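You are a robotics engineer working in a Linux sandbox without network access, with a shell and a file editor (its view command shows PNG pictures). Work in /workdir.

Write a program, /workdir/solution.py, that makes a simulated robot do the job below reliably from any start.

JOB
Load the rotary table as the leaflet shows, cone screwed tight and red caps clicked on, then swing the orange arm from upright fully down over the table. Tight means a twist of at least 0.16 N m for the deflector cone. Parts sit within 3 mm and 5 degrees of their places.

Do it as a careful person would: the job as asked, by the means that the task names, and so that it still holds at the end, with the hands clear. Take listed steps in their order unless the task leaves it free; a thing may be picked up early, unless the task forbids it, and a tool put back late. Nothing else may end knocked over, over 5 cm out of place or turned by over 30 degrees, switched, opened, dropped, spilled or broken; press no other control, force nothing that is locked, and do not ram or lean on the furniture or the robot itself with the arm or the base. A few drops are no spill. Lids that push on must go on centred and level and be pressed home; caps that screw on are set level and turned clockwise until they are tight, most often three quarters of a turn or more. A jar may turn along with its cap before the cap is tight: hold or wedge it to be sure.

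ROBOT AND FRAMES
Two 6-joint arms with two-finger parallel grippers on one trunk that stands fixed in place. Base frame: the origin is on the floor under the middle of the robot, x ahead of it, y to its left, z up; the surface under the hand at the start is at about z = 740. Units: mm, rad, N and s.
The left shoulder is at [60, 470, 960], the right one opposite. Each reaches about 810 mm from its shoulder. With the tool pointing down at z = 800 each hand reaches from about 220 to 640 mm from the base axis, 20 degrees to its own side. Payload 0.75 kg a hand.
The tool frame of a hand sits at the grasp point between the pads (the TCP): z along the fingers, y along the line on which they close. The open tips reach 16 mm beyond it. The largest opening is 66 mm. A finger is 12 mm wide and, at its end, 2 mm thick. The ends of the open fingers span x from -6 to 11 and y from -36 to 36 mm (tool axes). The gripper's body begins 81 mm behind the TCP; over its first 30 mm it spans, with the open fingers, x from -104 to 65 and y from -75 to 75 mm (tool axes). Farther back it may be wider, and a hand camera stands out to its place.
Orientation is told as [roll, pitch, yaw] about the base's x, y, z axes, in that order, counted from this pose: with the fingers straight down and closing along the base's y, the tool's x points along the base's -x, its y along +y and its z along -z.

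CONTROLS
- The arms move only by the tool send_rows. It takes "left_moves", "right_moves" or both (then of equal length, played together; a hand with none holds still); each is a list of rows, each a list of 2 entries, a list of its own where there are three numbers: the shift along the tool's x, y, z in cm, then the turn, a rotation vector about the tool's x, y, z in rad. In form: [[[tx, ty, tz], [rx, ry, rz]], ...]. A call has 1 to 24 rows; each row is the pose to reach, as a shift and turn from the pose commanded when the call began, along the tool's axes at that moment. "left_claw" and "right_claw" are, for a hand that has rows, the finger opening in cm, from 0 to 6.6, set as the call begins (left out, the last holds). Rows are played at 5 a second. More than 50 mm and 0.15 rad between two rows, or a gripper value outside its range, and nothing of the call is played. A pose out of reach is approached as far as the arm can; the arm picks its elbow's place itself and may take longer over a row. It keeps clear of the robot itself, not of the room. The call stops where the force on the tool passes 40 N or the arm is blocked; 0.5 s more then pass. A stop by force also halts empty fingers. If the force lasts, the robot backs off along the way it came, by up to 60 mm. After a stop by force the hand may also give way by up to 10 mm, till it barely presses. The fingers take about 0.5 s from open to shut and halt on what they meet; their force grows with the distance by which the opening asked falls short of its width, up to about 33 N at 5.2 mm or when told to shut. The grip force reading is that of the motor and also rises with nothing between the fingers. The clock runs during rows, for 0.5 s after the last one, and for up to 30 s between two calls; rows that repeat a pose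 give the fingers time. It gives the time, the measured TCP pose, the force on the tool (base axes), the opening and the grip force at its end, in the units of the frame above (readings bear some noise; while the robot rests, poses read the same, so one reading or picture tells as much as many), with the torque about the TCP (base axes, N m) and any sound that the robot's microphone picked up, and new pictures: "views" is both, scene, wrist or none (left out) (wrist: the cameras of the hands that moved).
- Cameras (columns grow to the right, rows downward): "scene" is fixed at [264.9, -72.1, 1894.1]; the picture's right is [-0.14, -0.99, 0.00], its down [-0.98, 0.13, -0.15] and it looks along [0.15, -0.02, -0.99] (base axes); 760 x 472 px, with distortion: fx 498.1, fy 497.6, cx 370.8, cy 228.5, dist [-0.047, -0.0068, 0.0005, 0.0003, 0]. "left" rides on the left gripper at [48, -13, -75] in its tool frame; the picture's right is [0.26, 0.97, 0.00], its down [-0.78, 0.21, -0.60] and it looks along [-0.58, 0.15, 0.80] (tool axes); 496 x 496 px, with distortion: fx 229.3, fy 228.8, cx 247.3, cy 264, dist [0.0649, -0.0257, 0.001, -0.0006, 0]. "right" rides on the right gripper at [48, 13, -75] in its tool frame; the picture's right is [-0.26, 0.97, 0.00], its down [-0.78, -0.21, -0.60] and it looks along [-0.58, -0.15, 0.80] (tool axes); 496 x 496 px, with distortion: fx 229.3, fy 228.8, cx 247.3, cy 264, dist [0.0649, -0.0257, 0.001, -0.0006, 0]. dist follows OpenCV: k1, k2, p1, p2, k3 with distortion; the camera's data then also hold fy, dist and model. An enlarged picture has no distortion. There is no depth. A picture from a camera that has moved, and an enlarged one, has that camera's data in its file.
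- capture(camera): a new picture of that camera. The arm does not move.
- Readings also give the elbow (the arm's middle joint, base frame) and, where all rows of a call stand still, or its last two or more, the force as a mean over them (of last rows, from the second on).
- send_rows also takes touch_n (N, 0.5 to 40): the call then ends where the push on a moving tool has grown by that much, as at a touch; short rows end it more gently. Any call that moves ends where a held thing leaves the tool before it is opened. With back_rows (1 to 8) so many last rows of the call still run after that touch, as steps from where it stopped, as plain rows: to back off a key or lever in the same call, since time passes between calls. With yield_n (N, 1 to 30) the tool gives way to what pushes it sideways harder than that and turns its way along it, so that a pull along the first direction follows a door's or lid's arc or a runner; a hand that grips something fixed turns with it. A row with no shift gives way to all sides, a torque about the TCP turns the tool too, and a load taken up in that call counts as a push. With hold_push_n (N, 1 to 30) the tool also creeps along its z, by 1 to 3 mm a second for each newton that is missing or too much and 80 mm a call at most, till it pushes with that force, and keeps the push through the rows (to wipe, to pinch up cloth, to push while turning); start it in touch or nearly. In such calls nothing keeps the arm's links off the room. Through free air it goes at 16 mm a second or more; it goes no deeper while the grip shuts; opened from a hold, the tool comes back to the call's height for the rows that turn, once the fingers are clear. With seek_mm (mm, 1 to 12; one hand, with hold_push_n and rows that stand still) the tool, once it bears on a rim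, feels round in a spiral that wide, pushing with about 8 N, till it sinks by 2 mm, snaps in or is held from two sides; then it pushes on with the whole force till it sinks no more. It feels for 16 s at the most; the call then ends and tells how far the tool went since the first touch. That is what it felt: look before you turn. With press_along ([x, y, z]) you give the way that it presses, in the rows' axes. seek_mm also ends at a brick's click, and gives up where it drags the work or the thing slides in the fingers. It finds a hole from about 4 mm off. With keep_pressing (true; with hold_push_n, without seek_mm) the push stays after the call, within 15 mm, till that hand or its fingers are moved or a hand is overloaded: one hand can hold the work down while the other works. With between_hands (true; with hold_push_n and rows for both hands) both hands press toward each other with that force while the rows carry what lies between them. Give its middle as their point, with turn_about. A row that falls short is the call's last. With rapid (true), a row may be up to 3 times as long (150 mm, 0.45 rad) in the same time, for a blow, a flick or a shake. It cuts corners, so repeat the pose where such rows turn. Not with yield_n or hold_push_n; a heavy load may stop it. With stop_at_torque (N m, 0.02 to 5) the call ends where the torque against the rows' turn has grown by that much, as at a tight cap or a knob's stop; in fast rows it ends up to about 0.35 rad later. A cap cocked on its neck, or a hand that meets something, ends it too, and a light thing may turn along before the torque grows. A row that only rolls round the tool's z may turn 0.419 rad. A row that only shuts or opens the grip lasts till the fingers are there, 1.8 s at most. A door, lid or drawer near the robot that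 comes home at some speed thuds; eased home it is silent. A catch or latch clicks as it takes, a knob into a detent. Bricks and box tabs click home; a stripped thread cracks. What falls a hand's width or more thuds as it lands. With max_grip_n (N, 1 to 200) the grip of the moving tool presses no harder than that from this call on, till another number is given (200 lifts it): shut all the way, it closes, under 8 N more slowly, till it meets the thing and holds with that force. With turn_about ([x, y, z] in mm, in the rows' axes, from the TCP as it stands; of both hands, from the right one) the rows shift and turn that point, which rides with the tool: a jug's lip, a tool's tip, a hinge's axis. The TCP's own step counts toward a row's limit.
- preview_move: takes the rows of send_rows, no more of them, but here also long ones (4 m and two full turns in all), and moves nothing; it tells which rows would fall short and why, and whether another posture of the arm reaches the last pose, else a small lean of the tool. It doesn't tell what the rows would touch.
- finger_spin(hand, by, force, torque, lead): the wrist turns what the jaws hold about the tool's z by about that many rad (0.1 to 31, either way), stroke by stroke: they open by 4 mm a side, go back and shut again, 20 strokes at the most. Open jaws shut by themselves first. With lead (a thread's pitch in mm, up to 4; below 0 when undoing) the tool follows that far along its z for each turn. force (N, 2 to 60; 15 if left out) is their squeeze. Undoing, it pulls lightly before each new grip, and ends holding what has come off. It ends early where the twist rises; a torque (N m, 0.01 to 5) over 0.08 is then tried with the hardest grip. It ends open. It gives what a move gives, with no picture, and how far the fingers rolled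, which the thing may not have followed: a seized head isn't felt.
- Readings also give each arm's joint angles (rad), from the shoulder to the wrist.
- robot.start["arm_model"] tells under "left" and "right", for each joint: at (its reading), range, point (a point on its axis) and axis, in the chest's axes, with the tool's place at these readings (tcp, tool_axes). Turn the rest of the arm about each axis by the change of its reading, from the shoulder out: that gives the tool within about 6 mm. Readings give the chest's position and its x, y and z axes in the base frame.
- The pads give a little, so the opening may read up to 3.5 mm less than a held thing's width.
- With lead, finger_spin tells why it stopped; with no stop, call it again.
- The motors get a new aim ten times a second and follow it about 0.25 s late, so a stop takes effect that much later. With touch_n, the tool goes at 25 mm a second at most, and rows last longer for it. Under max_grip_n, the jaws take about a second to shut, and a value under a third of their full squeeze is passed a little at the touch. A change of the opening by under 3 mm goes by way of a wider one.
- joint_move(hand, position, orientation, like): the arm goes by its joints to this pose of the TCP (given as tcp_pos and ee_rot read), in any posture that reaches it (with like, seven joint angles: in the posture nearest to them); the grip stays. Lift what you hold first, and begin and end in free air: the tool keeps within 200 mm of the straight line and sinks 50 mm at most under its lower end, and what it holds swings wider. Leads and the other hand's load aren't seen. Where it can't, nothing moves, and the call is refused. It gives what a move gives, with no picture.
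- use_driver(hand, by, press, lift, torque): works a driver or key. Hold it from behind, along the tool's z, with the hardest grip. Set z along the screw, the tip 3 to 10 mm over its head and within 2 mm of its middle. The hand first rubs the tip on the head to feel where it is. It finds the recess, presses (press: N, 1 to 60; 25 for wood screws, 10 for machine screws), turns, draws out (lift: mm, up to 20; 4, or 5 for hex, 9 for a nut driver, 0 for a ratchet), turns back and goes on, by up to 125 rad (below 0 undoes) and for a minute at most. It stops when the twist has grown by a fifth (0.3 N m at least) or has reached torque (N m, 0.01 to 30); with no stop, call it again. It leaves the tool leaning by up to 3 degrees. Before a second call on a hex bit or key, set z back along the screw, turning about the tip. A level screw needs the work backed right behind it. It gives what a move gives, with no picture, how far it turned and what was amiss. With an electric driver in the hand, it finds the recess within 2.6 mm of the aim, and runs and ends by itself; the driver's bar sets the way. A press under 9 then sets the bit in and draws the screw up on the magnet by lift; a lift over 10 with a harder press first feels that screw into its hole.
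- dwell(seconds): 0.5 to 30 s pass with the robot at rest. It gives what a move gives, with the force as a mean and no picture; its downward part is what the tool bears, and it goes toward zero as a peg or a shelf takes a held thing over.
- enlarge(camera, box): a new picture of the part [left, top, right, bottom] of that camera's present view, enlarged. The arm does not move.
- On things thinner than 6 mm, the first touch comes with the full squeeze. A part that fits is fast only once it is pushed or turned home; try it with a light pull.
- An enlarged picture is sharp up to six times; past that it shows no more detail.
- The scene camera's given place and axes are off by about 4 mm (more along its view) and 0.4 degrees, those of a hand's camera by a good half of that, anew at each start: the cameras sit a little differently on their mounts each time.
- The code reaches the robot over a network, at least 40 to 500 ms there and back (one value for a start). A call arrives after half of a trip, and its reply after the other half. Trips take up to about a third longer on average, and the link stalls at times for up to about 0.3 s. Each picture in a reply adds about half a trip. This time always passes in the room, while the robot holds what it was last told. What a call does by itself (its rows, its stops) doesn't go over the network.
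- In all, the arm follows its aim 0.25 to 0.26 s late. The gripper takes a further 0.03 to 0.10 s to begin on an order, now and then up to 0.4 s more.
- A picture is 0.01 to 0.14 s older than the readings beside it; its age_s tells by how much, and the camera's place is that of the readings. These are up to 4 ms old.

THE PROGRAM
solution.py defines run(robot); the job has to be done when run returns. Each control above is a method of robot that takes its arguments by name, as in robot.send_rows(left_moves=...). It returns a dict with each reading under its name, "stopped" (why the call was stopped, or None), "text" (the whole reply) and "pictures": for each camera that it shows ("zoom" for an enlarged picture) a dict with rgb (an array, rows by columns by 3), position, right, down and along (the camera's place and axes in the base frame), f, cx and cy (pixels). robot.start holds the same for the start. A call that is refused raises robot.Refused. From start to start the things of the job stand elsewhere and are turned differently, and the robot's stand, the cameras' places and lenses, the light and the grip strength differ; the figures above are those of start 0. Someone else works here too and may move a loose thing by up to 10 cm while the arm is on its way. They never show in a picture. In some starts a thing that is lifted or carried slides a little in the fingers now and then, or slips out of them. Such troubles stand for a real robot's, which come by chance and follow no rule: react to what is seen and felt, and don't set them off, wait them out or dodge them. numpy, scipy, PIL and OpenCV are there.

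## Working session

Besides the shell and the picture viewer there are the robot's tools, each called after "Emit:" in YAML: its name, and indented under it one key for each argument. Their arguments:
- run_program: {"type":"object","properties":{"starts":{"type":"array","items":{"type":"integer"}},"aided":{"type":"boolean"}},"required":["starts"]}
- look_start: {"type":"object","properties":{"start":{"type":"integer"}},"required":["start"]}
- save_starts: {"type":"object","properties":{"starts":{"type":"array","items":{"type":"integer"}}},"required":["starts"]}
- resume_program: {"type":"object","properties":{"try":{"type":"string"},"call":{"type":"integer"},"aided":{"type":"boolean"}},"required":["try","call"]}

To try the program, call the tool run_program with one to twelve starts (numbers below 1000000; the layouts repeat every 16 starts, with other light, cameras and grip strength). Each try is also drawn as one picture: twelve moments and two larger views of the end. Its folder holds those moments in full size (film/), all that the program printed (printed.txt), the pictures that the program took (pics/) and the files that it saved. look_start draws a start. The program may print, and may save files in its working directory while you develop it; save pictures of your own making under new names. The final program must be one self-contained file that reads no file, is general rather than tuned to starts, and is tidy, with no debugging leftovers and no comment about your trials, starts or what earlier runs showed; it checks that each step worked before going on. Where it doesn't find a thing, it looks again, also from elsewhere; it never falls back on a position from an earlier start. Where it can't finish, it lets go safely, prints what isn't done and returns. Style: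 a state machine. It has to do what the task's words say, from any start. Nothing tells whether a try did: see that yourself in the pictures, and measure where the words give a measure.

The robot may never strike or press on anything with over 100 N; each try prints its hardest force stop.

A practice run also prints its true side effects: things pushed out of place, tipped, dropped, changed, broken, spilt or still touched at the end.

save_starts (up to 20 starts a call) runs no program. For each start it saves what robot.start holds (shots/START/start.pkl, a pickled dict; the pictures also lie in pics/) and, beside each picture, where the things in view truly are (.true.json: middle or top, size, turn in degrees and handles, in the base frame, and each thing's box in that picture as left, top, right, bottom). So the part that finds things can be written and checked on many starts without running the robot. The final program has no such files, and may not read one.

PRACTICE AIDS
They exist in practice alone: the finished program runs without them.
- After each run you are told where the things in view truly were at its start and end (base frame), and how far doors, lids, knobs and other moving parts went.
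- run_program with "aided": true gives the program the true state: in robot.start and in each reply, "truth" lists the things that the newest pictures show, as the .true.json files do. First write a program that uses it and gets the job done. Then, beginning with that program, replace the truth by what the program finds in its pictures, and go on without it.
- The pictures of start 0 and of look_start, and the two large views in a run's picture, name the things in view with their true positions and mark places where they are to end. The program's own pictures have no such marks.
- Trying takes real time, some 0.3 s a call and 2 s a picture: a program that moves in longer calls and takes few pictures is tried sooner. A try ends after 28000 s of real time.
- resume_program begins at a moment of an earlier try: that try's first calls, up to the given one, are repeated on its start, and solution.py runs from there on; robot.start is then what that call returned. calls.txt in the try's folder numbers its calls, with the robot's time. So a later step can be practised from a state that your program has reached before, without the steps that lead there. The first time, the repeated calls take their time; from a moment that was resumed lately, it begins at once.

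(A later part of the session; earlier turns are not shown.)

```bash
cd /workdir; cat src/60_grasps.py
```

```text
# ---------------------------------------------------------------- choosing grasps

PINCH = np.array([2.5, 0.0, 12.0])  # the spot between the fingertips that holds a part, in the tool frame
FINGERTIP = 16.8
LEANS = (0.0, 0.3, 0.55, 0.7, 0.85, 1.0, 1.2, 1.5, 1.8, 2.1, 2.35)
SPINS = [pose(about_z(angle)) for angle in np.arange(24) * np.pi / 12]
LEAST_ROOM = 2.0
PICK_RISE = 48.0
PUSH_RISE = 25.0
MOST_PUSHES = 14
RELAY_COST = 7.0  # what putting a part down on the way is worth, in the measure of Reach.cost


class Grip:
    """A way to hold a part: pinched at a height and aside from its axis, the tool leaning against that axis."""

    def __init__(self, shape, height, lean, aside=0.0):
        axes = hand_axes(0.0, lean).T
        self.held = pose(axes, PINCH - axes @ [aside, 0, height])
        self.width = 2 * shape.radius_at(shape.pinches[0])
        self.cost = 2.5 * abs(lean) + 1.5 * (lean < 0) + 0.7 * (height != shape.pinches[0])


GRIPS = {shape: [Grip(shape, height, lean) for height in shape.pinches for lean in {s * a for a in LEANS for s in (1, -1)}]
         for shape in NEEDED}
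STICK_GRIPS = [Grip(ARBOR, 52.0, lean) for lean in np.linspace(-1.2, 1.2, 13)]


class Reach:
    """A tool pose at which an arm takes or leaves a part. It comes straight in from hover, which lies away from there."""

    def __init__(self, arm, tool, away, opening, room, cost):
        self.arm, self.tool, self.away, self.opening, self.room, self.cost = arm, tool, away, opening, room, cost
        self.hover = arm.joints(shifted(tool, away))


def strain(q):
    """How ill a posture suits fine work."""
    if q is None or q[2] < 0.45 or abs(q[4]) < 0.2 or joint_room(q * [1, 0, 1, 1, 1, 1]) < 0.15:
        return np.inf
    return (15 * max(q[1] - 1.1, 0) + 5 * max(1.0 - q[2], 0) + 20 * max(0.6 - q[2], 0) + 1.2 * abs(q[3])
            + 6 * max(0.6 - abs(q[4]), 0) + 0.25 * abs(q[5]))


def strain_along(arm, tool, away, limit=np.inf):
    """The strain at a tool pose, if the arm can come there straight from away."""
    low = arm.joints(tool) if tool[2, 2] < -0.3 else None
    if strain(low) >= limit:
        return np.inf
    high = arm.joints(shifted(tool, away))
    return strain(low) if strain(high) < np.inf and high[4] * low[4] > 0 and np.abs(high - low).max() < 0.6 else np.inf


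def room_along(arm, obstacles, tool, away, opening, least=LEAST_ROOM, load=None):
    room = min([obstacles.arm_clearance(arm.side, arm.joints(tool) + arm.calibration[:6]) - 3]
               + [np.dot(gap(tool, blocked), (1, 30)) - 10 for blocked in obstacles.blocked])
    for share in (0, 0.3, 0.65, 1):
        if room >= least:
            room = min(room, obstacles.clearance(arm.side, shifted(tool, share * away), opening, load))
    return room


def best_reach(arm, obstacles, placed, held, width, rise, limit=np.inf):
    """The best way for an arm to have a held part at a pose, if one costs less than limit."""
    if np.linalg.norm(placed[:3, 3] - SHOULDER[arm.side]) > 830:
        return None
    best, tools = None, placed @ np.array(SPINS) @ inverse(held)
    for cost, tool in sorted(((strain_along(arm, tool, rise * UP, limit), tool) for tool in tools), key=lambda t: t[0]):
        for spare, extra in ((14, 0.0), (8, 2.0)):
            if cost + extra < limit:
                opening = min(width + spare, FULL_OPENING)
                room = room_along(arm, obstacles, tool, rise * UP, opening)
                total = cost + extra + max(9 - room, 0) ** 2 / 8
                if total < limit and room >= LEAST_ROOM and obstacles.jaw_room(tool, opening, width) >= LEAST_ROOM:
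                    best, limit = Reach(arm, tool, rise * UP, opening, room, total), total
    return best


def best_of(arm, places, held, width, limit=np.inf):
    """Of places given as (label, obstacles, pose, rise, cost) the best one to reach, as (cost, label, reach)."""
    best = None
    for label, obstacles, placed, rise, cost in places:
        reach = best_reach(arm, obstacles, placed, held, width, rise, limit - cost)
        if reach:
            limit = cost + reach.cost
            best = limit, label, reach
    return best


def bite(shape, held, roll):
    """How deep a part's side lies within the pads of both fingers, when the hand is rolled against it."""
    radius = shape.radius_at(shape.pinches[0])
    heights = [z for z in np.arange(0, shape.height, 1.5) if abs(shape.radius_at(z) - radius) < 0.3]
    points = apply(held, np.array([(x, 0, z) for x in (-0.08 * radius, 0.08 * radius) for z in heights]))
    depth = FINGERTIP - abs(roll) * radius - points[:, 2]
    return np.minimum(depth, 5 + 0.26 * depth - np.abs(points[:, 0] - PINCH[0])).max()


def overreach(arm, tool):
    """Roughly by how many mm a tool pose lies beyond the postures that suit fine work."""
    wrist = tool[:3, 3] - WRIST_TO_TCP * tool[:3, 2] - SHOULDER[arm.side]
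    q = solve_joints(arm.side, tool)
    beyond = max(np.linalg.norm(wrist) - 600, 0) + 100 * max(tool[2, 2] + 0.3, 0)
    return beyond + (30 if q is None else 300 * max(q[1] - 1.2, 0) + 30 * max(0.25 - abs(q[4]), 0))


def leeway(arm, obstacles, tools, away, opening, load=None):
    """The least room on the ways in to tool poses, less a little for the strain.

    It is below -10 while one of the poses themselves is blocked or out of reach, the more so the worse that is.
    """
    efforts = [strain_along(arm, tool, away) for tool in tools]
    faults = sum(max(-obstacles.clearance(arm.side, tool, opening, load), 0) + (effort == np.inf) * (3 + overreach(arm, tool))
                 for tool, effort in zip(tools, efforts))
    if faults:
        return -10 - faults
    return max(min(room_along(arm, obstacles, tool, away, opening, -10, load) for tool in tools), -10) - 0.06 * max(efforts)


def best_trial(trial, low, high, random, rounds=3):
    """Of the trials, each (merit, outcome) for numbers between low and high, the outcome with the most merit."""
    def loss(x):
        return -trial(x)[0]

    bests = []
    for _ in range(rounds):
        starts = np.array(sorted(random.uniform(low, high, (500, len(low))), key=loss)[:28])
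        bests.append(differential_evolution(loss, np.c_[low, high], maxiter=45, tol=0, init=starts, polish=False, seed=random).x)
    return trial(min(bests, key=loss))[1]


def tight_pick(arm, obstacles, part, random):
    """A grip and a reach for a part in a corner, from all the ways to turn, roll and shift the hand; or None."""
    shape, placed = part.shape, part.shape.squared(part.placed)
    radius, cloud = shape.radius_at(shape.pinches[0]), part.cloud

    def trial(x):
        spin, lean, roll, slant, aside, height, play = x
        grip = Grip(shape, height, lean, aside)
        tool = placed @ pose(about_z(spin)) @ inverse(grip.held) @ pose(rot([roll, 0, 0]), PINCH) @ pose(None, -PINCH)
        points = apply(inverse(tool), cloud) - PINCH
        across = points[(points[:, 2] < 12) & (np.abs(points[:, 0]) < 12 + abs(aside)), 1]
        if tool[2, 2] > -0.3 or len(across) < 2:
            return -900, None
        tool = tool @ pose(None, [0, (across.max() + across.min()) / 2, 0])
        away = 36 * rot(slant * tool[:3, 1]) @ unit(UP - tool[:3, 1] * tool[2, 1])
        opening, effort = min(max(np.ptp(across), grip.width) + 2 * play, FULL_OPENING), strain_along(arm, tool, away)
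        if effort == np.inf:
            return -300 - overreach(arm, tool), None
        room = min(room_along(arm, obstacles, tool, away, opening, -np.inf), 2 * obstacles.jaw_room(tool, opening, grip.width))
        depth = bite(shape, grip.held, roll)
        merit = min(room, 2 * play - 3) - 1.5 * abs(roll) - 0.5 * abs(slant) - 0.06 * effort
        merit -= 0.5 * max(4.5 - depth, 0) + 4 * max(2 + radius / 12 - depth, 0)
        return merit, (grip, Reach(arm, tool, away, opening, room, -merit)) if merit > -4 else None

    high = np.array([4.0, 1.3 + min(part.tilt, 1.2), min(0.45, 5 / radius), 1.0, 7.0])
    return best_trial(trial, np.r_[-high, shape.pinches[0], 2.0], np.r_[high, shape.pinches[-1] + 7, 7.0], random)


class Push:
    """A part to be pushed along the bench by an arbor in the hand, from the first of two tool poses to the second."""

    def __init__(self, part, shift, grip, tools, merit):
        self.part, self.shift, self.grip, self.tools, self.merit = part, shift, grip, tools, merit


def awkwardness(world, obstacles, spot):
    """How hard a spot is to get at: by its distance from the handier shoulder, the post in the way, and what is next to it."""
    post, values = apply(world.table, HINGE)[:2], []
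    for shoulder in SHOULDER.values():
        way = np.linspace(shoulder[:2], spot[:2], 200)
        values.append(np.linalg.norm(way[-1] - way[0]) + 2 * max(90 - np.linalg.norm(way - post, axis=1).min(), 0))
    return min(values) + 1.5 * max(28 - obstacles.tree.query(spot)[0], 0)


def best_push(arm, world, part, grips, random):
    """The best way to push a part to a handier spot with the stub of an arbor, held in one of the grips; or None."""
    floor, cloud, middle, hull = world.floor(part.middle), part.cloud, part.middle, part.hull
    obstacles = Obstacles([world.obstacles(part).near(middle, 380)], floor)
    outward = np.arctan2(*(middle - SHOULDER[arm.side])[1::-1])
    ways = circle(1.0, 0.0, 72)
    free = [max(takewhile(lambda step: obstacles.tree.query(cloud + step * way)[0].min() > 3, range(4, 33, 4)), default=0) for way in ways]
    after = [awkwardness(world, obstacles, middle + step * way) for step, way in zip(free, ways)]
    gains = awkwardness(world, obstacles, middle) - np.array(after)
    useful = np.roll(np.arange(72), -np.argmin(gains))
    useful = useful[gains[useful] > 4]

    def trial(x):
        choice, holding, share, rise, turn, lean, roll = x
        k, grip = useful[int(choice)], grips[int(holding)]
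        hand = pose(hand_axes(outward + turn, lean) @ about_z(roll))
        stub = apply(hand @ grip.held, circle(STUB_RADIUS, 0.8, 24))
        front = stub[np.argmax(stub @ ways[k])]
        touch = shifted(hand, (middle - front - part.shape.radius * ways[k]) * [1, 1, 0] + (floor + rise - stub[:, 2].min()) * UP)
        tools = [shifted(touch, -4 * ways[k]), shifted(touch, share * free[k] * ways[k])]
        room = leeway(arm, obstacles, tools, PUSH_RISE * UP, grip.width, ARBOR.hull.moved(grip.held))
        stick = touch @ grip.held
        collar_gap = hull.distance(apply(stick, ARBOR.cloud[ARBOR.cloud[:, 2] > 16])).min()
        room = min(room, 6) + 6 * min(collar_gap - 0.5, 0) - 60 * max(stick[:3, 2] @ ways[k], 0)
        merit = room + share * gains[k] / 5 - 0.2 * rise - max(front[2] - stub[:, 2].min() + rise - 12, 0)
        return merit, Push(part, share * free[k] * ways[k], grip, tools, merit) if room > 0 else None

    low, high = [0, 0, 0.3, 4, -1.2, 0, -np.pi], [len(useful) - 0.01, len(grips) - 0.01, 1, 9, 1.2, 1.25, np.pi]
    return best_trial(trial, low, high, random, 4) if len(useful) and grips else None


class Move:
    """A part to be taken with a grip and brought to a slot; on the way it may serve for a push."""

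    def __init__(self, part, grip, pick, slot, cost, push=None):
        self.part, self.grip, self.pick, self.slot, self.cost, self.push = part, grip, pick, slot, cost, push
        self.arm = pick.arm


class Planner:
    """Chooses which part goes where next, by which arm and with which grip."""

    def __init__(self, world, arms):
        self.world, self.arms = world, arms
        self.setbacks = []  # the grips that have failed
        self.settled = set()  # the loose parts that can wait for their turn, or that cannot be helped
        self.pushes = 0
        self.random = np.random.default_rng(0)

    def targets(self, part, slots):
        """For each arm, the slots as places for best_of. An arm fills first what the other one reaches worst."""
        rooms, places = [self.world.around(part, slot.placed) for slot in slots], {}
        for arm in self.arms:
            other = SHOULDER[arm.side] * [1, -1, 1]
            spans = np.array([np.linalg.norm(slot.placed[:3, 3] - other) * (slot.guide is not None) for slot in slots])
            places[arm] = [(slot, room, slot.placed, max(slot.entry + 24, 40.0), slot.cost + 0.006 * (spans.max() - span))
                           for slot, room, span in zip(slots, rooms, spans)]
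        return places

    def best_move(self, parts, slots, limit=np.inf, poses=None):
        """The cheapest way to bring one of the parts, all of one shape, to one of the slots."""
        if not slots:
            return None
        shape, best, targets = parts[0].shape, None, self.targets(parts[0], slots)
        poses = poses or [shape.squared(part.placed) for part in parts]
        sources = [(part, self.world.around(part, placed), placed, PICK_RISE, 0.0) for part, placed in zip(parts, poses)]
        choices = [(grip.cost + 2.0 * self.setbacks.count(grip), grip, arm) for grip in GRIPS[shape] for arm in self.arms]
        for base, grip, arm in sorted(choices, key=lambda choice: choice[0]):
            pick = base < limit and best_of(arm, sources, grip.held, grip.width, limit - base)
            place = pick and best_of(arm, targets[arm], grip.held, grip.width, limit - base - pick[0])
            if place:
                limit = base + pick[0] + place[0]
                best = Move(pick[1], grip, pick[2], place[1], limit)
        return best

    def can_take(self, part, world):
        placed = part.shape.squared(part.placed)
        obstacles = world.around(part, placed)
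        return any(best_reach(arm, obstacles, placed, grip.held, grip.width, PICK_RISE)
                   for grip in GRIPS[part.shape] for arm in self.arms)

    def stops(self, part, tilt, clear_of=None):
        """Places on the bench where a part could rest at a tilt, handy to the arms and with room round them."""
        world, shape, centre = self.world, part.shape, self.world.table[:3, 3]
        obstacles = world.obstacles(part)
        grid = np.array(cells(centre, (260, 520), 10.0))
        room = cKDTree(obstacles.points[:, :2]).query(grid[:, :2])[0]
        inside = -world.border.distance(grid * [1, 1, 0])
        shoulders = {min(SHOULDER, key=lambda side: np.linalg.norm(SHOULDER[side] - point)) for point in (part.middle, centre)}
        costs = (sum(np.maximum(np.linalg.norm((grid - SHOULDER[side])[:, :2], axis=1) - 470, 0) for side in shoulders)
                 + 0.2 * np.linalg.norm(grid - centre, axis=1) - 3 * np.minimum(room, 55) - 3 * np.minimum(inside, 45)) / 100
        usable = (room > shape.radius + 14) & (inside > shape.radius + 4 + 15 * (tilt > 0))
        if clear_of is not None:
            usable &= np.linalg.norm((grid - clear_of)[:, :2], axis=1) > 120
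        spots, slots = [], []
        for k in np.flatnonzero(usable)[np.argsort(costs[usable])]:
            spot = np.r_[grid[k, :2], world.floor(grid[k])]
            if len(slots) < 12 + 12 * (tilt > 0) and spot[2] < BENCH_Z + 5 and all(np.linalg.norm(spot - s) > 45 for s in spots):
                spots.append(spot)
                poses = [shape.resting(tilt, heading, spot) for heading in (np.arange(8) * np.pi / 4 if tilt else [0.0])]
                slots += [Slot(shape, placed, cost=costs[k] - costs[usable].min()) for placed in poses
                          if obstacles.tree.query(apply(placed, shape.cloud))[0].min() > 8]
        return slots

    def best_relay(self, part, slots, limit=np.inf):
        """The cheapest move to a free spot from where the part can go on to one of the slots."""
        best = None
        for tilt in part.shape.tilts[part.shape.tilts < part.tilt + 0.5] if self.can_take(part, self.world) else []:
            for stop in self.stops(part, tilt):
                first = self.best_move([part], [stop], limit - RELAY_COST)
                second = first and self.best_move([part], slots, limit - RELAY_COST - first.cost, [stop.placed])
                if second:
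                    first.cost += RELAY_COST + second.cost
                    best, limit = first, first.cost - 1.5
            if best:
                break
        return best

    def put_aside(self, part, most_tilt, clear_of=None):
        """A move that sets a part down on a free spot, as nearly upright as can be."""
        moves = (self.best_move([part], self.stops(part, tilt, clear_of)) for tilt in part.shape.tilts if tilt < most_tilt)
        return next(filter(None, moves), None)

    def best_place(self, arm, part, held, width, slots):
        """Where a held part goes, as (cost, slot, reach): to one of the slots, or else to a free spot."""
        for tilt in [None, *part.shape.tilts]:
            places = slots if tilt is None else self.stops(part, tilt)
            place = places and best_of(arm, self.targets(part, places)[arm], held, width)
            if place:
                return place
        return None

    def push_out(self, part):
        """A move that borrows an arbor to push a part out of its corner, and puts the arbor back."""
        sources = [(arbor, self.world.around(arbor, arbor.placed), arbor.placed, PICK_RISE, 0.0)
                   for arbor in self.world.loose(ARBOR) if arbor is not part and arbor.tilt < 0.2]
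        moves = []
        for arm in self.arms if self.pushes < MOST_PUSHES else []:
            picks = {grip: pick for grip in STICK_GRIPS if (pick := best_of(arm, sources, grip.held, grip.width))}
            if push := best_push(arm, self.world, part, list(picks), self.random):
                _, arbor, pick = picks[push.grip]
                moves.append(Move(arbor, push.grip, pick, Slot(ARBOR, arbor.placed), -push.merit, push))
        self.pushes += 1
        return min(moves, key=lambda move: move.cost, default=None)

    def free_up(self, part, slots):
        """A move for a part that no plain grip serves: it is tipped half-way up, a neighbour is set aside,
        it is taken by whatever grip has room, or it is pushed to where there is more."""
        move = self.put_aside(part, part.tilt - 0.5)
        for other in sorted(self.world.loose(), key=lambda other: np.linalg.norm(other.middle - part.middle))[1:]:
            if not move and np.linalg.norm(other.middle - part.middle) < 90:
                move = self.put_aside(other, other.tilt + 0.5, part.middle)
        if move:
            return move
        obstacles = self.world.around(part, part.placed)
        picks = sorted(filter(None, (tight_pick(arm, obstacles, part, self.random) for arm in self.arms)), key=lambda found: found[1].cost)
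        move = next((Move(part, grip, pick, place[1], pick.cost) for (grip, pick), places in product(picks, ([], slots))
                     if (place := self.best_place(pick.arm, part, grip.held, grip.width, places))), None)
        return move if move and move.cost < 1.0 else self.push_out(part) or move

    def is_urgent(self, part):
        """Whether a loose part lies on the rotary table, or could not be taken once that is loaded."""
        if self.world.floor(part.middle) == DISC_Z:
            return True
        later = copy(self.world)
        last = next(k for k, step in enumerate(later.steps) if any(slot.shape is part.shape for slot in step))
        later.parts = [Part(slot.shape, slot.placed) for step in later.steps[:last + 1] for slot in step]
        return np.linalg.norm(part.middle - later.table[:3, 3]) < 300 and not self.can_take(part, later)

    def next_move(self):
        """What to carry next, or None where nothing can be done."""
        slots = {shape: [slot for slot in self.world.open_slots() if slot.shape is shape] for shape in NEEDED}
        for part in self.world.loose():
            if part not in self.settled and self.is_urgent(part):
                move = (self.best_move([part], slots[part.shape]) or self.put_aside(part, part.tilt + 0.5)
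                        or self.free_up(part, slots[part.shape]))
                if move:
                    return move
            self.settled.add(part)
        best, due = None, [part for part in self.world.loose() if slots[part.shape]]
        for shape in NEEDED:
            if parts := self.world.loose(shape):
                best = self.best_move(parts, slots[shape], best.cost if best else np.inf) or best
        for part in due:
            if not best or (best.cost > RELAY_COST + 4 and best.slot.guide):
                best = self.best_relay(part, slots[part.shape], best.cost if best else np.inf) or best
        return best or next(filter(None, (self.free_up(part, slots[part.shape]) for part in due)), None)
```

```bash
cd /workdir; cat src/70_setup.py src/80_handling.py
```

```text
# ---------------------------------------------------------------- getting to know the workplace

TILE = np.array([90.0, 180.0])  # half the size of the pieces in which the scene camera's picture is searched
SQUARE = 60.0  # half the side of the squares that a hand's camera searches
SIGHTINGS = 6


class Overhead:
    """The scene camera, set right by the rotary table."""

    def __init__(self, link):
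        self.link = link
        self.lens = None
        self.eye = None

    def look(self, points, zoom=6.0):
        """An enlarged picture round the given world points."""
        pixels = np.clip(self.lens.pixels(apply(inverse(self.eye), points)), 0, self.lens.size)
        low, high = pixels.min(0), pixels.max(0)
        half = max(((high - low) / self.lens.size).max(), 1 / zoom) * self.lens.size / 2
        middle = np.clip((low + high) / 2, half, self.lens.size - half)
        view = self.link.picture("scene", np.r_[middle - half, middle + half])
        view.eye = self.eye
        return view

    def find_table(self, others):
        """The pose of the rotary table, which from then on fixes the world's frame. Other pictures may show where to look."""
        self.lens = self.link.picture("scene")
        self.eye = self.lens.eye
        turns = np.radians(np.arange(-28, 29, 4))
        for view in [self.lens, *others]:
            rough = view.eye @ seek_rings(view, [view.eye], np.array([480, -100, DISC_Z]), 450, turns)
            if view is not self.lens:
                rough = self.eye @ seek_rings(self.look(apply(rough, circle(190))), [self.eye], rough[:3, 3], 80, turns)
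            fit = fit_edges(self.look(apply(rough, circle(125))), lambda eye: RINGS, inverse(self.eye) @ rough,
                            [20, 20, 12, 0.007, 0.007, 0.1], (14, 9, 6, 4, 3, 2, 2))
            if fit.share > 0.35:
                break
        else:
            raise Trouble("the rotary table was not found")
        seen = self.eye @ fit.placed
        ray = seen[:3, 3] - self.eye[:3, 3]
        table = pose(about_z(np.arctan2(seen[1, 0], seen[0, 0])), seen[:3, 3] + ray * (DISC_Z - seen[2, 3]) / ray[2])
        self.eye = self.lens.eye = table @ inverse(fit.placed)
        return table

    def find_fixtures(self, world, most_turn):
        """Seeks the fixtures that are not known."""
        whole = self.link.picture("scene")
        whole.eye = self.eye
        for fixture in [fixture for fixture in FIXTURES if fixture not in world.fixtures]:
            placed = find_fixture(whole, fixture, world, most_turn)
            if placed is None:
                bench = self.look(apply(world.table, box((-250, 400), (-600, 600), (-48, 0)).corners))
                placed = find_fixture(bench, fixture, world, most_turn)
            if placed is not None and not fixture.bulk:
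                placed = refine_fixture(self.look(apply(placed, fixture.cloud * 1.3)), fixture, placed)
            if placed is not None:
                world.set_fixtures({**world.fixtures, fixture: placed})

    def areas(self, world):
        """Enlarged pictures of the rotary table and the bench round it, as (picture, centre, half)."""
        areas = [(self.look(apply(world.table, circle(135))), world.table[:3, 3], (DISC_RADIUS, DISC_RADIUS))]
        for x, y in product((-130, 50, 230), (-360, 0, 360)):
            centre = apply(world.table, [x, y, BENCH_Z - DISC_Z])
            corners = box(*((-h - 25, h + 25) for h in TILE), (0, 48)).corners + centre
            areas.append((self.look(corners), centre, TILE))
        return areas


def sight_table(arm, world, rough):
    """Looks at the rings from the hand and improves the arm's calibration. True if that worked."""
    centre = world.table[:3, 3]
    distance = np.linalg.norm(centre - (arm.tool() @ arm.mount())[:3, 3])
    view = arm.look(centre + circle(125 + 0.12 * distance * rough))
    placed = inverse(view.eye) @ world.table
    scale = max(view.focal[0] / distance, 0.8)
    if rough:
        eyes = [shifted(view.eye, rise * UP) @ pose(rot([pitch, 0, roll]))
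                for rise, pitch, roll in product((-30, -15, 0, 15, 30), (-0.09, -0.03, 0.03, 0.09), (-0.07, 0, 0.07))]
        turns = rotvec(world.table[:3, :3])[2] + np.radians([-7, -3.5, 0, 3.5, 7])
        placed = fit_edges(view, lambda eye: RINGS, seek_rings(view, eyes, centre, 40 + distance // 16 * 2, turns),
                           [20, 20, 20, 0.1, 0.1, 0.1], scale * np.array([8, 6, 5, 4])).placed
    hulls = view.fingers + [hull.moved(placed) for hull in TABLE_KNOBS + TABLE_BULK[1:]]
    fit = fit_edges(view, lambda eye: RINGS, placed, [10, 10, 10, 0.05, 0.05, 0.05], (4 * scale, 2.5 * scale, 3, 2, 2), hulls)
    good = fit.share > 0.45 and fit.count > 110
    note("sight", arm.side, view, fit, world.table, good)
    if good:
        arm.learn(view.q, world.table, fit)
    return good


def viewpoints(arm, points, obstacles, hulls=(), seed=0):
    """Postures with room round the hand from which its camera looks at the points, each with the share of them that it sees."""
    centre = points.mean(0)
    outward = np.arctan2(*(centre - SHOULDER[arm.side])[1::-1])
    fingers = [hull.moved(inverse(arm.mount())) for hull in finger_hulls(FULL_OPENING)]
    low, high = [-2.3, 0.1, 0.0, -0.5, -0.4, -0.9], [2.3, 1.1, 1.0, 0.5, 0.4, 0.9]
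    for turn, slant, share, lean, roll, twist in np.random.default_rng(seed).uniform(low, high, (6000, 6)):
        distance = 190 + 380 * share * slant ** 2
        axes = hand_axes(outward + turn, slant + lean - 0.3) @ rot([roll, 0, 0]) @ about_z(twist)
        eye = centre - distance * (about_z(outward + turn) @ [np.sin(slant), 0, -np.cos(slant)])
        tool = pose(axes, eye - axes @ arm.mount()[:3, 3])
        q = arm.joints(tool)
        if q is not None and q[4] > 0.3 and joint_room(q) > 0.15:
            local = apply(inverse(tool @ arm.mount()), points)
            seen = arm.lens.inside(arm.lens.pixels(local), 40) & (local[:, 2] > 10)
            seen &= ~np.any([hull.hides(np.zeros(3), local, 2) for hull in fingers] + [hull.hides(eye, points) for hull in hulls], axis=0)
            if seen.mean() > 0.3 and min(obstacles.clearance(arm.side, tool, FULL_OPENING), obstacles.arm_clearance(arm.side, q)) >= 39:
                yield q, seen.mean()


def search_squares(world, eye, everywhere=False):
    """The squares of the workplace that are hidden from the eye, then the others if told, as their middles and points to look at."""
    centre, squares = world.table[:3, 3], []
    for middle in cells(apply(world.table, [50, 0, BENCH_Z - DISC_Z]), (270, 540), SQUARE):
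        points = np.array([point + 10 * UP for point in cells(middle, (SQUARE, SQUARE), 6.0) if world.floor(point) < DISC_Z])
        points = points[np.all([hull.distance(points) > 8 for hull in world.bulk], axis=0)] if len(points) else points
        if len(points) > 10:
            hidden = np.any([hull.hides(eye, points) for hull in world.bulk], axis=0)
            squares.append((hidden.sum() - np.linalg.norm(middle - centre) / 1000, middle, points[hidden] if hidden.sum() > 4 else points))
    squares += [(0, middle, middle + circle(40, 10)) for middle in cells(centre, (DISC_RADIUS, DISC_RADIUS), SQUARE - 5)]
    return [square[1:] for square in sorted(squares, key=lambda square: -square[0]) if everywhere or square[0] > 0]


def calibrate(arm, world):
    """Shows the rings to the hand's camera from the postures that tell the most. True if enough were seen."""
    def slopes(q):
        placed = inverse(arm.tool(q) @ arm.mount()) @ world.table
        noise = np.repeat([0.4, 0.002], 3) * (np.linalg.norm(placed[:3, 3]) / 220) ** 1.5
        errors = [inverse(world.table) @ arm.tool(q, c) @ arm.mount(c) @ placed
                  for c in arm.calibration + np.diag(CALIBRATION_SIGMA) / 100]
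        return np.array([np.r_[e[:3, 3], rotvec(e[:3, :3])] / noise * 100 for e in errors]).T

    def worth(choice):
        q, slope = choice
        return np.linalg.slogdet(known + slope.T @ slope)[1] - 0.5 * np.abs(q - arm.q).max()

    obstacles = world.obstacles(floor=BENCH_Z + 95)
    postures = (q for q, share in viewpoints(arm, apply(world.table, SOCKETS), obstacles) if share > 0.8)
    choices = [(q, slopes(q)) for q in islice(postures, 150)]
    known = np.eye(len(CALIBRATION_SIGMA))
    for _ in range(2 * SIGHTINGS):
        if len(arm.sightings) >= SIGHTINGS or not choices:
            break
        choices.sort(key=worth)
        q, slope = choices.pop()
        route = plan_route(arm, obstacles, q, FULL_OPENING, margin=38.0 if len(arm.sightings) < 2 else 24.0)
        if route:
            arm.anchor()
            arm.fly(*route, FULL_OPENING)
            if sight_table(arm, world, len(arm.sightings) < 3):
                known = known + slope.T @ slope
    return len(arm.sightings) >= 4
# ---------------------------------------------------------------- handling parts

PAD_GIVE = 1.2  # by how much the opening reads less than the width of what is held
AIMS = np.array([(x, y, 0) for x, y in product(np.arange(-3.5, 3.6, 0.5), repeat=2)])


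def aligned(tool, old, new, point=(0, 0, 0)):
    """The tool pose that stands to a part at new as it stood to it at old, turned no more than it must be."""
    turn = turn_between(old[:3, 2], new[:3, 2])
    return pose(turn @ tool[:3, :3], apply(new, point) + turn @ (tool[:3, 3] - apply(old, point)))


def holds(arm, width):
    return abs(arm.width + PAD_GIVE - width) < 2.2


def close_on(arm, tool, away, width, force=200.0, slack=1.8):
    """Brings the open fingers in to a tool pose and shuts them on what should be of that width."""
    arm.come_to(shifted(tool, away), shifted(tool, 0.5 * away), point=PINCH, slack=np.array([slack, slack, 6.0]))
    arm.come_to(tool, point=PINCH, slack=slack, speed=45.0)
    note("at", apply(arm.tool(), PINCH) - apply(tool, PINCH))
    if (apply(arm.tool(), PINCH) - apply(tool, PINCH)) @ unit(away) > 4.5:
        raise Trouble("the fingers met something on the way in")
    arm.grip(force)
    if not holds(arm, width):
        raise Trouble(f"the fingers shut to {arm.width:.0f} mm, not on the {width:.0f} mm expected")


def best_aim(misses):
    """Where, from the middle of a slot as it was seen, the way in is most likely to be found after these misses."""
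    def chance(spots):
        return np.exp(-(np.linalg.norm(AIMS[:, None] - np.reshape(spots, (-1, 3)), axis=-1) / 1.9) ** 4)

    belief = np.exp(-(AIMS ** 2).sum(1) / 3) * np.prod(1 - 0.7 * chance(misses), axis=1)
    return AIMS[np.argmax(chance(AIMS) @ belief)]


def insert(arm, slot, tool, held, misses):
    """Touches down lightly with a held part until it finds the way into its slot, and presses it home. True if it got there."""
    def off():
        note("off", (arm.tool() @ held)[:3, 3] - foot, arm.read("force"), arm.width)
        return (arm.tool() @ held)[:3, 3] - foot

    foot, arm.link.heard = (tool @ held)[:3, 3], ""
    for _ in range(3):
        mouth = shifted(tool, best_aim(misses) + slot.entry * UP)
        arm.come_to(shifted(mouth, 10 * UP), shifted(mouth, 3.5 * UP), point=held[:3, 3], slack=np.array([1.3, 1.3, 9.0]))
        note("halt", (arm.tool() @ held)[:3, 3] - foot, best_aim(misses))
        arm.move(shifted(mouth, -5 * UP), speed=22.0, push=(-1.5 * UP, foot), rest=1)
        there = off()
        if there[2] < slot.entry - 3:
            break
        misses.append(there * [1, 1, 0])
    if there[2] >= slot.entry - 3 or np.linalg.norm(there[:2]) > 5:
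        return False
    arm.move(shifted(tool, 0.7 * there * [1, 1, 0]), speed=40.0)
    for force in slot.push + np.array([0, 4, 8, 14]):
        arm.press(force, foot)
        if off()[2] < 1.5 and (slot.shape is not CAP or "snap" in arm.link.heard):
            return True
    return False


def set_down(arm, tool, held):
    arm.move(shifted(tool, 8 * UP), speed=60.0)
    arm.move(shifted(tool, -1.5 * UP), speed=25.0, push=(-1.5 * UP, (tool @ held)[:3, 3]), rest=1)


# ---------------------------------------------------------------- screwing the cone on

SCREW_GRIP = Grip(CONE, 9.0, 0.0, -PINCH[0])
SCREW_OPENING = 48.0
STROKE = 2.6  # the wrist turns from this far to one side to as far to the other
PITCH = 1.25
FIRM_TWIST = 0.3  # what the wrist must read, its own friction included, for the cone to be tight for sure


def wound_back(arm, table, height):
    """The tool pose, with the wrist turned back, at which to grip the cone when its foot is at a height; or None."""
    for spin in SPINS[::8]:
        q = arm.joints(table @ pose(None, height * UP) @ spin @ inverse(SCREW_GRIP.held))
        if q is not None:
            return arm.tool(np.r_[q[:5], -STROKE])
    return None


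def stroke(arm):
    """Turns the gripped cone clockwise, in small steps once it resists. True if it is tight before the wrist has to go back."""
    wary, firm = 0, 0
    for _ in range(60):
        left = STROKE - arm.q[5]
        if firm == 2 or left < (0.1 if not wary else -0.25):
            break
        stopped = arm.roll(0.045, 0.025) if wary else arm.roll(min(left, 2.7), 0.12, stop_at_torque=0.12)
        if stopped and "torque" not in stopped:
            raise Trouble(stopped)
        twist = arm.read("wrist_torque")[2]
        note("twist", arm.q[5], twist, bool(stopped), arm.tool()[:3, 3], arm.read("force"))
        wary = 3 if stopped or twist > 0.16 else max(wary - 1, 0)
        firm = firm + 1 if twist >= FIRM_TWIST else 0
    return firm == 2


def tighten(arm, table, height):
    """Screws the cone down, stroke by stroke, from a height. The hand starts and ends open."""
    for rise in [PICK_RISE] + [6.0] * 6:
        close_on(arm, wound_back(arm, table, height), rise * UP, SCREW_GRIP.width, 22.0, 1.2)
        arm.press(2.0, table[:3, 3])
        tight = stroke(arm)
        height = max(height - PITCH * STROKE / np.pi, HUB_TOP)
        arm.let_go(SCREW_OPENING)
        if tight:
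            return
        arm.roll(-STROKE - arm.q[5], 0.4)
    raise Trouble("the cone does not get tight")


# ---------------------------------------------------------------- swinging the lever

LEVER_OPENING = 50.0
LEVER_DOWN = np.radians(87.0)
LEVER_AIM = np.radians(93.0)  # a little past its stop


def on_handle(world, angle, spin, lean):
    """The tool pose that pinches the handle; the handle can pivot between the fingers, which changes the lean."""
    return world.lever(angle) @ spin @ pose(hand_axes(0.0, lean), 178 * UP) @ pose(None, -PINCH * [1, 1, 0.5])


def plan_swing(arm, world, start):
    """The best way to take the lever down from an angle, as (cost, tool poses); or None."""
    angles = np.linspace(start, LEVER_AIM, 13)
    fixed = world.obstacles("lever").points
    rooms = [Obstacles([fixed, apply(world.lever(angle), BAR_CLOUD)], DISC_Z) for angle in angles]

    def cost(k, spin, lean):
        tool = on_handle(world, angles[k], spin, lean)
        away = -60 * tool[:3, 2] * (k in (0, 12))
        effort = max(strain(arm.joints(tool)), strain(arm.joints(shifted(tool, away))))
        room = room_along(arm, rooms[k], tool, away, LEVER_OPENING if away.any() else 22.0) if effort < np.inf else 0
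        return effort + max(12 - room, 0) / 2 + 2 * abs(tool[2, 2] + 0.45) if room >= LEAST_ROOM else np.inf

    choices = []
    for spin in SPINS:
        first, last = ([(cost(k, spin, lean), lean) for lean in np.arange(-2.0, 2.1, 0.2)] for k in (0, 12))
        choices += [(a + b + abs(end - begin) + 4 * abs(spin[1, 0]), spin, begin, end)
                    for (a, begin), (b, end) in product(first, last) if a + b < np.inf and abs(end - begin) < 1.7]
    for total, spin, begin, end in sorted(choices, key=lambda choice: choice[0])[:60]:
        leans = np.linspace(begin, end, 13)
        tools = [on_handle(world, angle, spin, lean) for angle, lean in zip(angles, leans)]
        if (all(cost(k, spin, leans[k]) < np.inf for k in range(1, 12))
                and np.abs(np.diff([arm.joints(tool) for tool in tools], axis=0)).max() < 0.5):
            return total, tools
    return None


def lever_outline(eye):
    nozzle = pose(about_y(-np.pi / 2), [0, 0, 140])
    bar = [line([x, y, 25], [x, y, 154], 3.0, weight=0.5) for x, y in product((-11.5, 11.5), repeat=2)
           if (eye[0] * x > 130) != (eye[1] * y > 130)]
    return Edges.join([HANDLE.outline(eye), NOZZLE.outline(apply(inverse(nozzle), eye)).moved(nozzle)] + bar)


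def lever_angle(view, world):
    """How far down the lever is in a picture, or None where it does not show."""
    def score(angle):
        return support(view, lever_outline, world.lever(angle), 1.0, view.fingers) or 0.0

    rough = max(np.radians(np.arange(-3, 94, 0.5)), key=score)
    fit = fit_edges(view, lever_outline, inverse(view.eye) @ world.lever(rough), [0.7, 0.7, 0.7, 0.003, 0.03, 0.003],
                    (6, 4, 3, 2, 2), view.fingers)
    bar = (inverse(world.table) @ view.eye @ fit.placed)[:3, 2]
    note("lever", view, fit, np.degrees([rough, np.arctan2(-bar[0], bar[2])]), score(rough))
    return np.arctan2(-bar[0], bar[2]) if fit.share > 0.25 else None
```

```bash
cd /workdir; cat dev/build.py dev/hooks.py dev/plan.py dev/t43.py dev/lib.py dev/show.sh
```

```text
"""python3 dev/build.py [dev|final]: writes solution.py from the source parts."""
import sys,glob,re,ast
mode=sys.argv[1]
src='\n\n'.join(open(f).read().strip('\n')+'\n' for f in sorted(glob.glob('/workdir/src/*.py')))
if mode=='final':
    tree=ast.parse(src); lines=src.split('\n'); drop=set()
    for n in ast.walk(tree):
        if isinstance(n,ast.Expr) and isinstance(n.value,ast.Call) and getattr(n.value.func,'id','')=='note': drop|=set(range(n.lineno-1,n.end_lineno))
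    src='\n'.join(l for i,l in enumerate(lines) if i not in drop); ast.parse(src); assert 'note(' not in src
else:
    src+='\n\nimport sys; sys.path.insert(0,"/workdir/dev")\nexec(open("/workdir/dev/hooks.py").read())\n'
    if len(sys.argv)>2: src+=open(sys.argv[2]).read()
open('/workdir/solution.py','w').write(src); print(len(src.split('\n')),'lines')
# Dev only: logging, overlays and snapshots. Executed inside the program's namespace.
import pickle as _pk, os as _os, time as _tm, io as _io, traceback as _tb, glob as _gl
import rec as _rec
np.set_printoptions(precision=2,suppress=True,linewidth=200)
_S={'f':None,'rec':None,'job':None,'t0':_tm.time()}
_G=globals()
def log(*a):
    if _S['f'] is None: print(*a); return
    j=_S['job']; a=[round(float(x),2) if isinstance(x,(float,np.floating)) else x for x in a]
    _S['f'].write('[%d %.0f] '%(_S['rec'].n,j.link.readings.get('time',0) if j else 0)+' '.join(map(str,a))+'\n'); _S['f'].flush()
def overlay(view,items,name=None):
    im=np.ascontiguousarray(view.rgb.astype(np.uint8)[:,:,::-1])
    for outline,placed,hulls,c in items:
        e,px,n=in_picture(view,outline(inverse(placed)[:3,3]),placed,hulls)
        for p in px: cv2.circle(im,(int(p[0]*16),int(p[1]*16)),9,c,-1,cv2.LINE_AA,4)
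    if name and _S['f']:
        _os.makedirs('ov',exist_ok=True); cv2.imwrite('ov/%04d_%s.jpg'%(_S['rec'].n,name.replace(' ','')),im,[1,88])
    _S['im']=im
    return im
def _rig(p):
    j=_S['job']; return p-j.world.table[:3,3] if j and j.world else p
def note(kind,*a):
    if kind=='sight':
        side,view,fit,table,good=a; E=inverse(table)@view.eye@fit.placed
        log('sight',side,'share %.2f n %d'%(fit.share,fit.count),good,'err',E[:3,3],np.degrees(rotvec(E[:3,:3])))
    elif kind in ('locate','askew','in hand','on slot'):
        view,old,new,hulls=a; d=new.middle-old.middle
        if kind=='in hand': d=view.tool[:3,:3].T@d
        log('  '+kind,old.shape.name,'score %.2f'%new.score,'at',_rig(new.middle).round(1),'moved',d,'turn %.1f'%np.degrees(np.arccos(min(1,old.placed[:3,2]@new.placed[:3,2]))),'tilt %.1f'%np.degrees(new.tilt),'zoom %.1f'%(view.focal[0]/229))
        overlay(view,[(new.shape.outline,inverse(view.eye)@new.placed,hulls,(0,255,0))],kind)
    elif kind=='offset':
        view,edges,fit,hulls,offset=a; log('  offset',offset,'share %.2f n %d'%(fit.share,fit.count))
        overlay(view,[(lambda e:edges,fit.placed,hulls,(255,0,255))],kind)
    elif kind=='lever':
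        view,fit,angles,score=a; log('  lever',angles,'share %.2f'%fit.share,score); overlay(view,[(lever_outline,fit.placed,view.fingers,(0,255,0))],kind)
    else: log('  '+kind,*a)
def _named():
    d={('shape',s.name):s for s in (ARBOR,CAP,CONE,SMALL_GEAR,LARGE_GEAR,SOCKET,HUB)}
    d.update({('fix',f.name):f for f in FIXTURES}); d.update({('grip',s.name,i):g for s in GRIPS for i,g in enumerate(GRIPS[s])}); return d
def _make(name): return object.__new__(_G[name])
def dump(obj,path):
    ids={id(v):k for k,v in _named().items()}; seen={}
    class P(_pk.Pickler):
        def persistent_id(s,o):
            if o is _make: return ('make',)
            if isinstance(o,_rec.Rec): return ('robot',)
            return ids.get(id(o))
        def reducer_override(s,o):
            t=type(o)
            if not isinstance(o,type) and _G.get(t.__name__) is t and t.__module__==Job.__module__:
                d=dict(o.__dict__)
                if t is View: d.update(rgb=None,free=None,layers={})
                if t is Link: d['readings']={k:v for k,v in o.readings.items() if k!='pictures'}
                return _make,(t.__name__,),d
            return NotImplemented
    with open(path,'wb') as f: P(f,4).dump(obj)
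def undump(path,robot=None):
    named=_named()
    class U(_pk.Unpickler):
        def persistent_load(s,k): return _make if k==('make',) else robot if k==('robot',) else named[k]
    job,name=U(open(path,'rb')).load(); w=job.world
    if w is not None and isinstance(w.fixtures,list):
        w.fixtures=dict(w.fixtures); w.blocked=[]; job.looks=0; job.spots=[]; job.stuck=False; job.first_areas=[]
    if w is not None:
        d=_os.path.dirname(_os.path.dirname(path)); d=_G.get('FIRST') or d; R=_rec.load(d); k=next(i for i,e in enumerate(R) if e[1]=='send_rows')
        job.first_areas=[(View(_rec.pic(d,e)),None,None) for e in R[max(k-10,0):k] if e[1]=='enlarge']
    return job,name
RESUME=None; LIMIT=2400
def run(robot):
    robot=_S['rec']=_rec.Rec(robot); _S['f']=open('log.txt','a'); _os.makedirs('snap',exist_ok=True)
    _G['print']=lambda *a:(log('!!',*a),sys.stdout.write(' '.join(map(str,a))[:110]+'\n'))
    if RESUME: job,name=undump(RESUME,robot); job.link.readings=dict(robot.start); state=getattr(job,name)
    else: job=Job(robot); state=job.prepare
    _S['job']=job; k=0
    while state:
        k+=1; dump((job,state.__name__),'snap/%04d_%03d_%s.pkl'%(robot.n,k,state.__name__)); m=job.move; t=_tm.process_time()
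        extra=''
        if state==job.approach: extra='%s %s at %s tilt %.0f -> %s cost %.1f room %.1f lean %.2f%s'%(m.arm.side,m.part.shape.name,_rig(m.part.middle).round(),np.degrees(m.part.tilt),('slot' if m.slot.guide else 'STOP')+str(_rig(m.slot.placed[:3,3]).round()),m.cost,m.pick.room,np.arctan2(*(-m.grip.held[[0,2],2])),'' if m.grip in GRIPS[m.part.shape] else (' PUSH %s %s by %s'%(m.push.part.shape.name,_rig(m.push.part.middle).round(),m.push.shift.round()) if m.push else ' TIGHT'))
        log(state.__name__.upper(),extra); was=state
        try: state=job.step(state)
        except Exception: log(_tb.format_exc()); sys.stdout.write(_tb.format_exc()[-600:]); break
        if _tm.process_time()-t>4: log('  cpu %.0f'%(_tm.process_time()-t))
        if was.__name__ in ('prepare','survey','sweep','hunt') and job.world: log('  missing',[s.name for s in job.world.missing()],'low',[(p.shape.name,round(float(p.score),2),_rig(p.middle).round().tolist()) for p in sorted(job.world.loose(),key=lambda p:p.score)[:3]])
        if _os.path.exists('/workdir/STOP') or _tm.time()-_S['t0']>LIMIT: print('dev limit'); break
    log('real time %.0f'%(_tm.time()-_S['t0']))
from det import *
S={s.name:s for s in NEEDED}
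class FL: pass
def mkworld(s):
    table,eye=pickle.load(open(glob.glob(f'/workdir/runs/01[23]_start{s}')[0]+'/bench.pkl','rb')); w=fixtures(s,table,None,None)
    w.parts=[Part(S[n],T,sc) for n,T,sc in pickle.load(open(f'/workdir/dev/cache/parts{s}.pkl','rb'))]
    if s==14: w.parts.append(Part(SMALL_GEAR,table@pose(None,[205,-25,-48]),.5))
    w.mark_border(); link=FL(); link.readings=pickle.load(open('/workdir/shots/0/start.pkl','rb'))
    arms=[Arm(link,x) for x in ('right','left')]; arms[0].sightings=[1]
    return w,arms
def desc(g): return 'l%.2f'%np.arctan2(*(-g.held[[0,2],2]*[1,1])) 
if __name__=='__main__':
  for s in map(int,sys.argv[1:]):
    w,arms=mkworld(s); P=Planner(w,arms); out=[]; t0=time.time(); worst=0; at={a.side:PARK[a.side] for a in arms}
    for n in range(40):
        if not w.open_slots(): break
        t=time.time(); m=P.next_move(); worst=max(worst,time.time()-t)
        if m is None: out.append('STUCK %s'%[(p.shape.name,p.middle-w.table[:3,3]) for p in w.loose() if p.shape in [x.shape for x in w.open_slots()]]); break
        a=m.arm; a.sightings=[1]; direct=m.slot in w.open_slots(); fl=''
        for b in arms:
            if b is not a and at[b.side] is not PARK[b.side]:
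                if plan_route(b,w.obstacles(floor=760),PARK[b.side],40,start=at[b.side]) is None: fl+='!park'
                at[b.side]=PARK[b.side]
        if plan_route(a,w.obstacles(floor=760),m.pick.hover,m.pick.opening,start=at[a.side]) is None: fl+='!to'
        pl=P.best_place(a,m.part,m.grip.held,m.grip.width,[m.slot])[2]
        if plan_route(a,w.obstacles(m.part,floor=760),pl.hover,m.grip.width,m.part.shape.hull.moved(m.grip.held),start=m.pick.hover) is None: fl+='!carry'
        at[a.side]=pl.hover
        out.append('%s%s%s:%.1f%s%s'%(a.side[0].upper() if a.side=='left' else '',m.part.shape.name[:2],'' if direct else '~%s'%(m.slot.placed[:2,3]-w.table[:2,3]).round(),m.cost,(desc(m.grip) if m.cost>4 else '')+('' if m.grip in GRIPS[m.part.shape] else 'T%.1f'%m.pick.room),fl))
        if m.push:
            q=m.push.part; out[-1]='PUSH %s %s %s by %s merit %.1f %s'%(a.side,q.shape.name,(q.middle-w.table[:3,3])[:2].round(),m.push.shift[:2].round(),m.push.merit,fl); print(out[-1],flush=True)
            if plan_route(a,w.obstacles(m.part,floor=760),a.joints(shifted(m.push.tools[0],25*UP)),12,ARBOR.hull.moved(m.grip.held),start=m.pick.hover) is None: print('no route')
            w.replace(q,Part(q.shape,shifted(q.placed,m.push.shift)))
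        w.parts.remove(m.part); w.parts.append(Part(m.part.shape,m.slot.placed)); w.parts[-1].slot=m.slot if direct else None
    print(s,w.table[:2,3].round(),'t %.0f worst %.1f'%(time.time()-t0,worst),' '.join(out),flush=True)
from lib import *
import time
d='/workdir/runs/026_start29'; R=rec.load(d)
job=snap(d,294,'choose'); w=job.world; T=w.table
job.link.robot.n=284; areas=job.overhead.areas(w)
keep={f:p for f,p in w.fixtures.items() if f.name!='steel tray'}; w.set_fixtures(keep)
t=time.time(); p=find_fixture(areas[6][0],FIXTURES[3],w,32); p=refine_fixture(areas[6][0],FIXTURES[3],p); w.set_fixtures({**keep,FIXTURES[3]:p}); print(time.time()-t)
spots=novelties(w,areas,job.first_areas)
a=job.arms[1]; ims=[]
for n in range(296,3600):
    e=R[n]
    if e[1] in('enlarge','capture') and e[2]['camera']=='left' and 'time' in R[n-1][3]:
        job.link.readings=R[n-1][3]; eye=a.tool()@a.mount(); v=View(rec.pic(d,e)); P=apply(inverse(eye),spots[0])
        if P[2]>0 and v.inside(v.pixels(P),60) and len(ims)<8 and 60<P[2]<330 and not any(h.moved(inverse(a.mount())).hides(np.zeros(3),P[None])[0] for h in finger_hulls(a.width)):
            job.link.robot.n=n-1; v=a.look(); t=time.time(); F=sorted(search_askew(v,w,ARBOR,spots[0]),key=lambda p:-p.score)
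            print(n,P.round(),'%.0fs'%(time.time()-t),[(round(p.score,2),(p.middle-T[:3,3]).round(1),round(np.degrees(p.tilt))) for p in F[:3]])
            ims.append(overlay(v,[(ARBOR.outline,inverse(v.eye)@f.placed,[],(0,255,0)) for f in F[:1]]))
cv2.imwrite('/tmp/a.jpg',np.vstack([np.hstack(ims[:4]),np.hstack((ims+ims)[4:8])]))
"""Dev: loads all source parts and the hooks into one namespace."""
import glob, sys
sys.path.insert(0,'/workdir/dev')
for _f in sorted(glob.glob('/workdir/src/*.py'))+['/workdir/dev/hooks.py']:
    exec(compile(open(_f).read(), _f, 'exec'))
import rec, lib as _lib
def rpose(r,side): return pose(Rotation.from_euler('xyz',r[side+'_ee_rot']).as_matrix()@DOWN, r[side+'_tcp_pos'])
def rq(r,side): return np.delete(r[side+'_joint angles'],2)*JOINT_SIGN[side]
class Replay:
    """Offline robot: answers picture calls with the next recorded picture."""
    class Refused(Exception): pass
    def __init__(s,d,n): s.d=d; s.R=rec.load(d); s.n=n
    def __getattr__(s,name):
        def call(**kw):
            while True:
                s.n+=1; e=s.R[s.n]
                if e[1]==name or {e[1],name}=={'capture','enlarge'}: break
            r=dict(e[3]); r['pictures']={c:rec.pic(s.d,e,c) for c in r['pictures']}
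            if r['pictures']: p=list(r['pictures'].values())[0]; r['pictures']={k:p for k in ('zoom','left','right','scene')}
            return r
        return call
def snap(d,n,name=''):
    f=sorted(glob.glob('%s/snap/%04d_*%s.pkl'%(d,n,name)))[-1]; job,state=undump(f,Replay(d,n)); _lib._S['job']=job; return job
#!/bin/bash
# compact view of a run's log
grep -E 'APPROACH|halt|  off |!!|cpu|RECOVER|SURVEY|SWEEP|INSPECT|swung|lever|  at |askew|there|real time|Error|missing' $1/log.txt | sed 's/  */ /g' | cut -c1-${2:-150}
```

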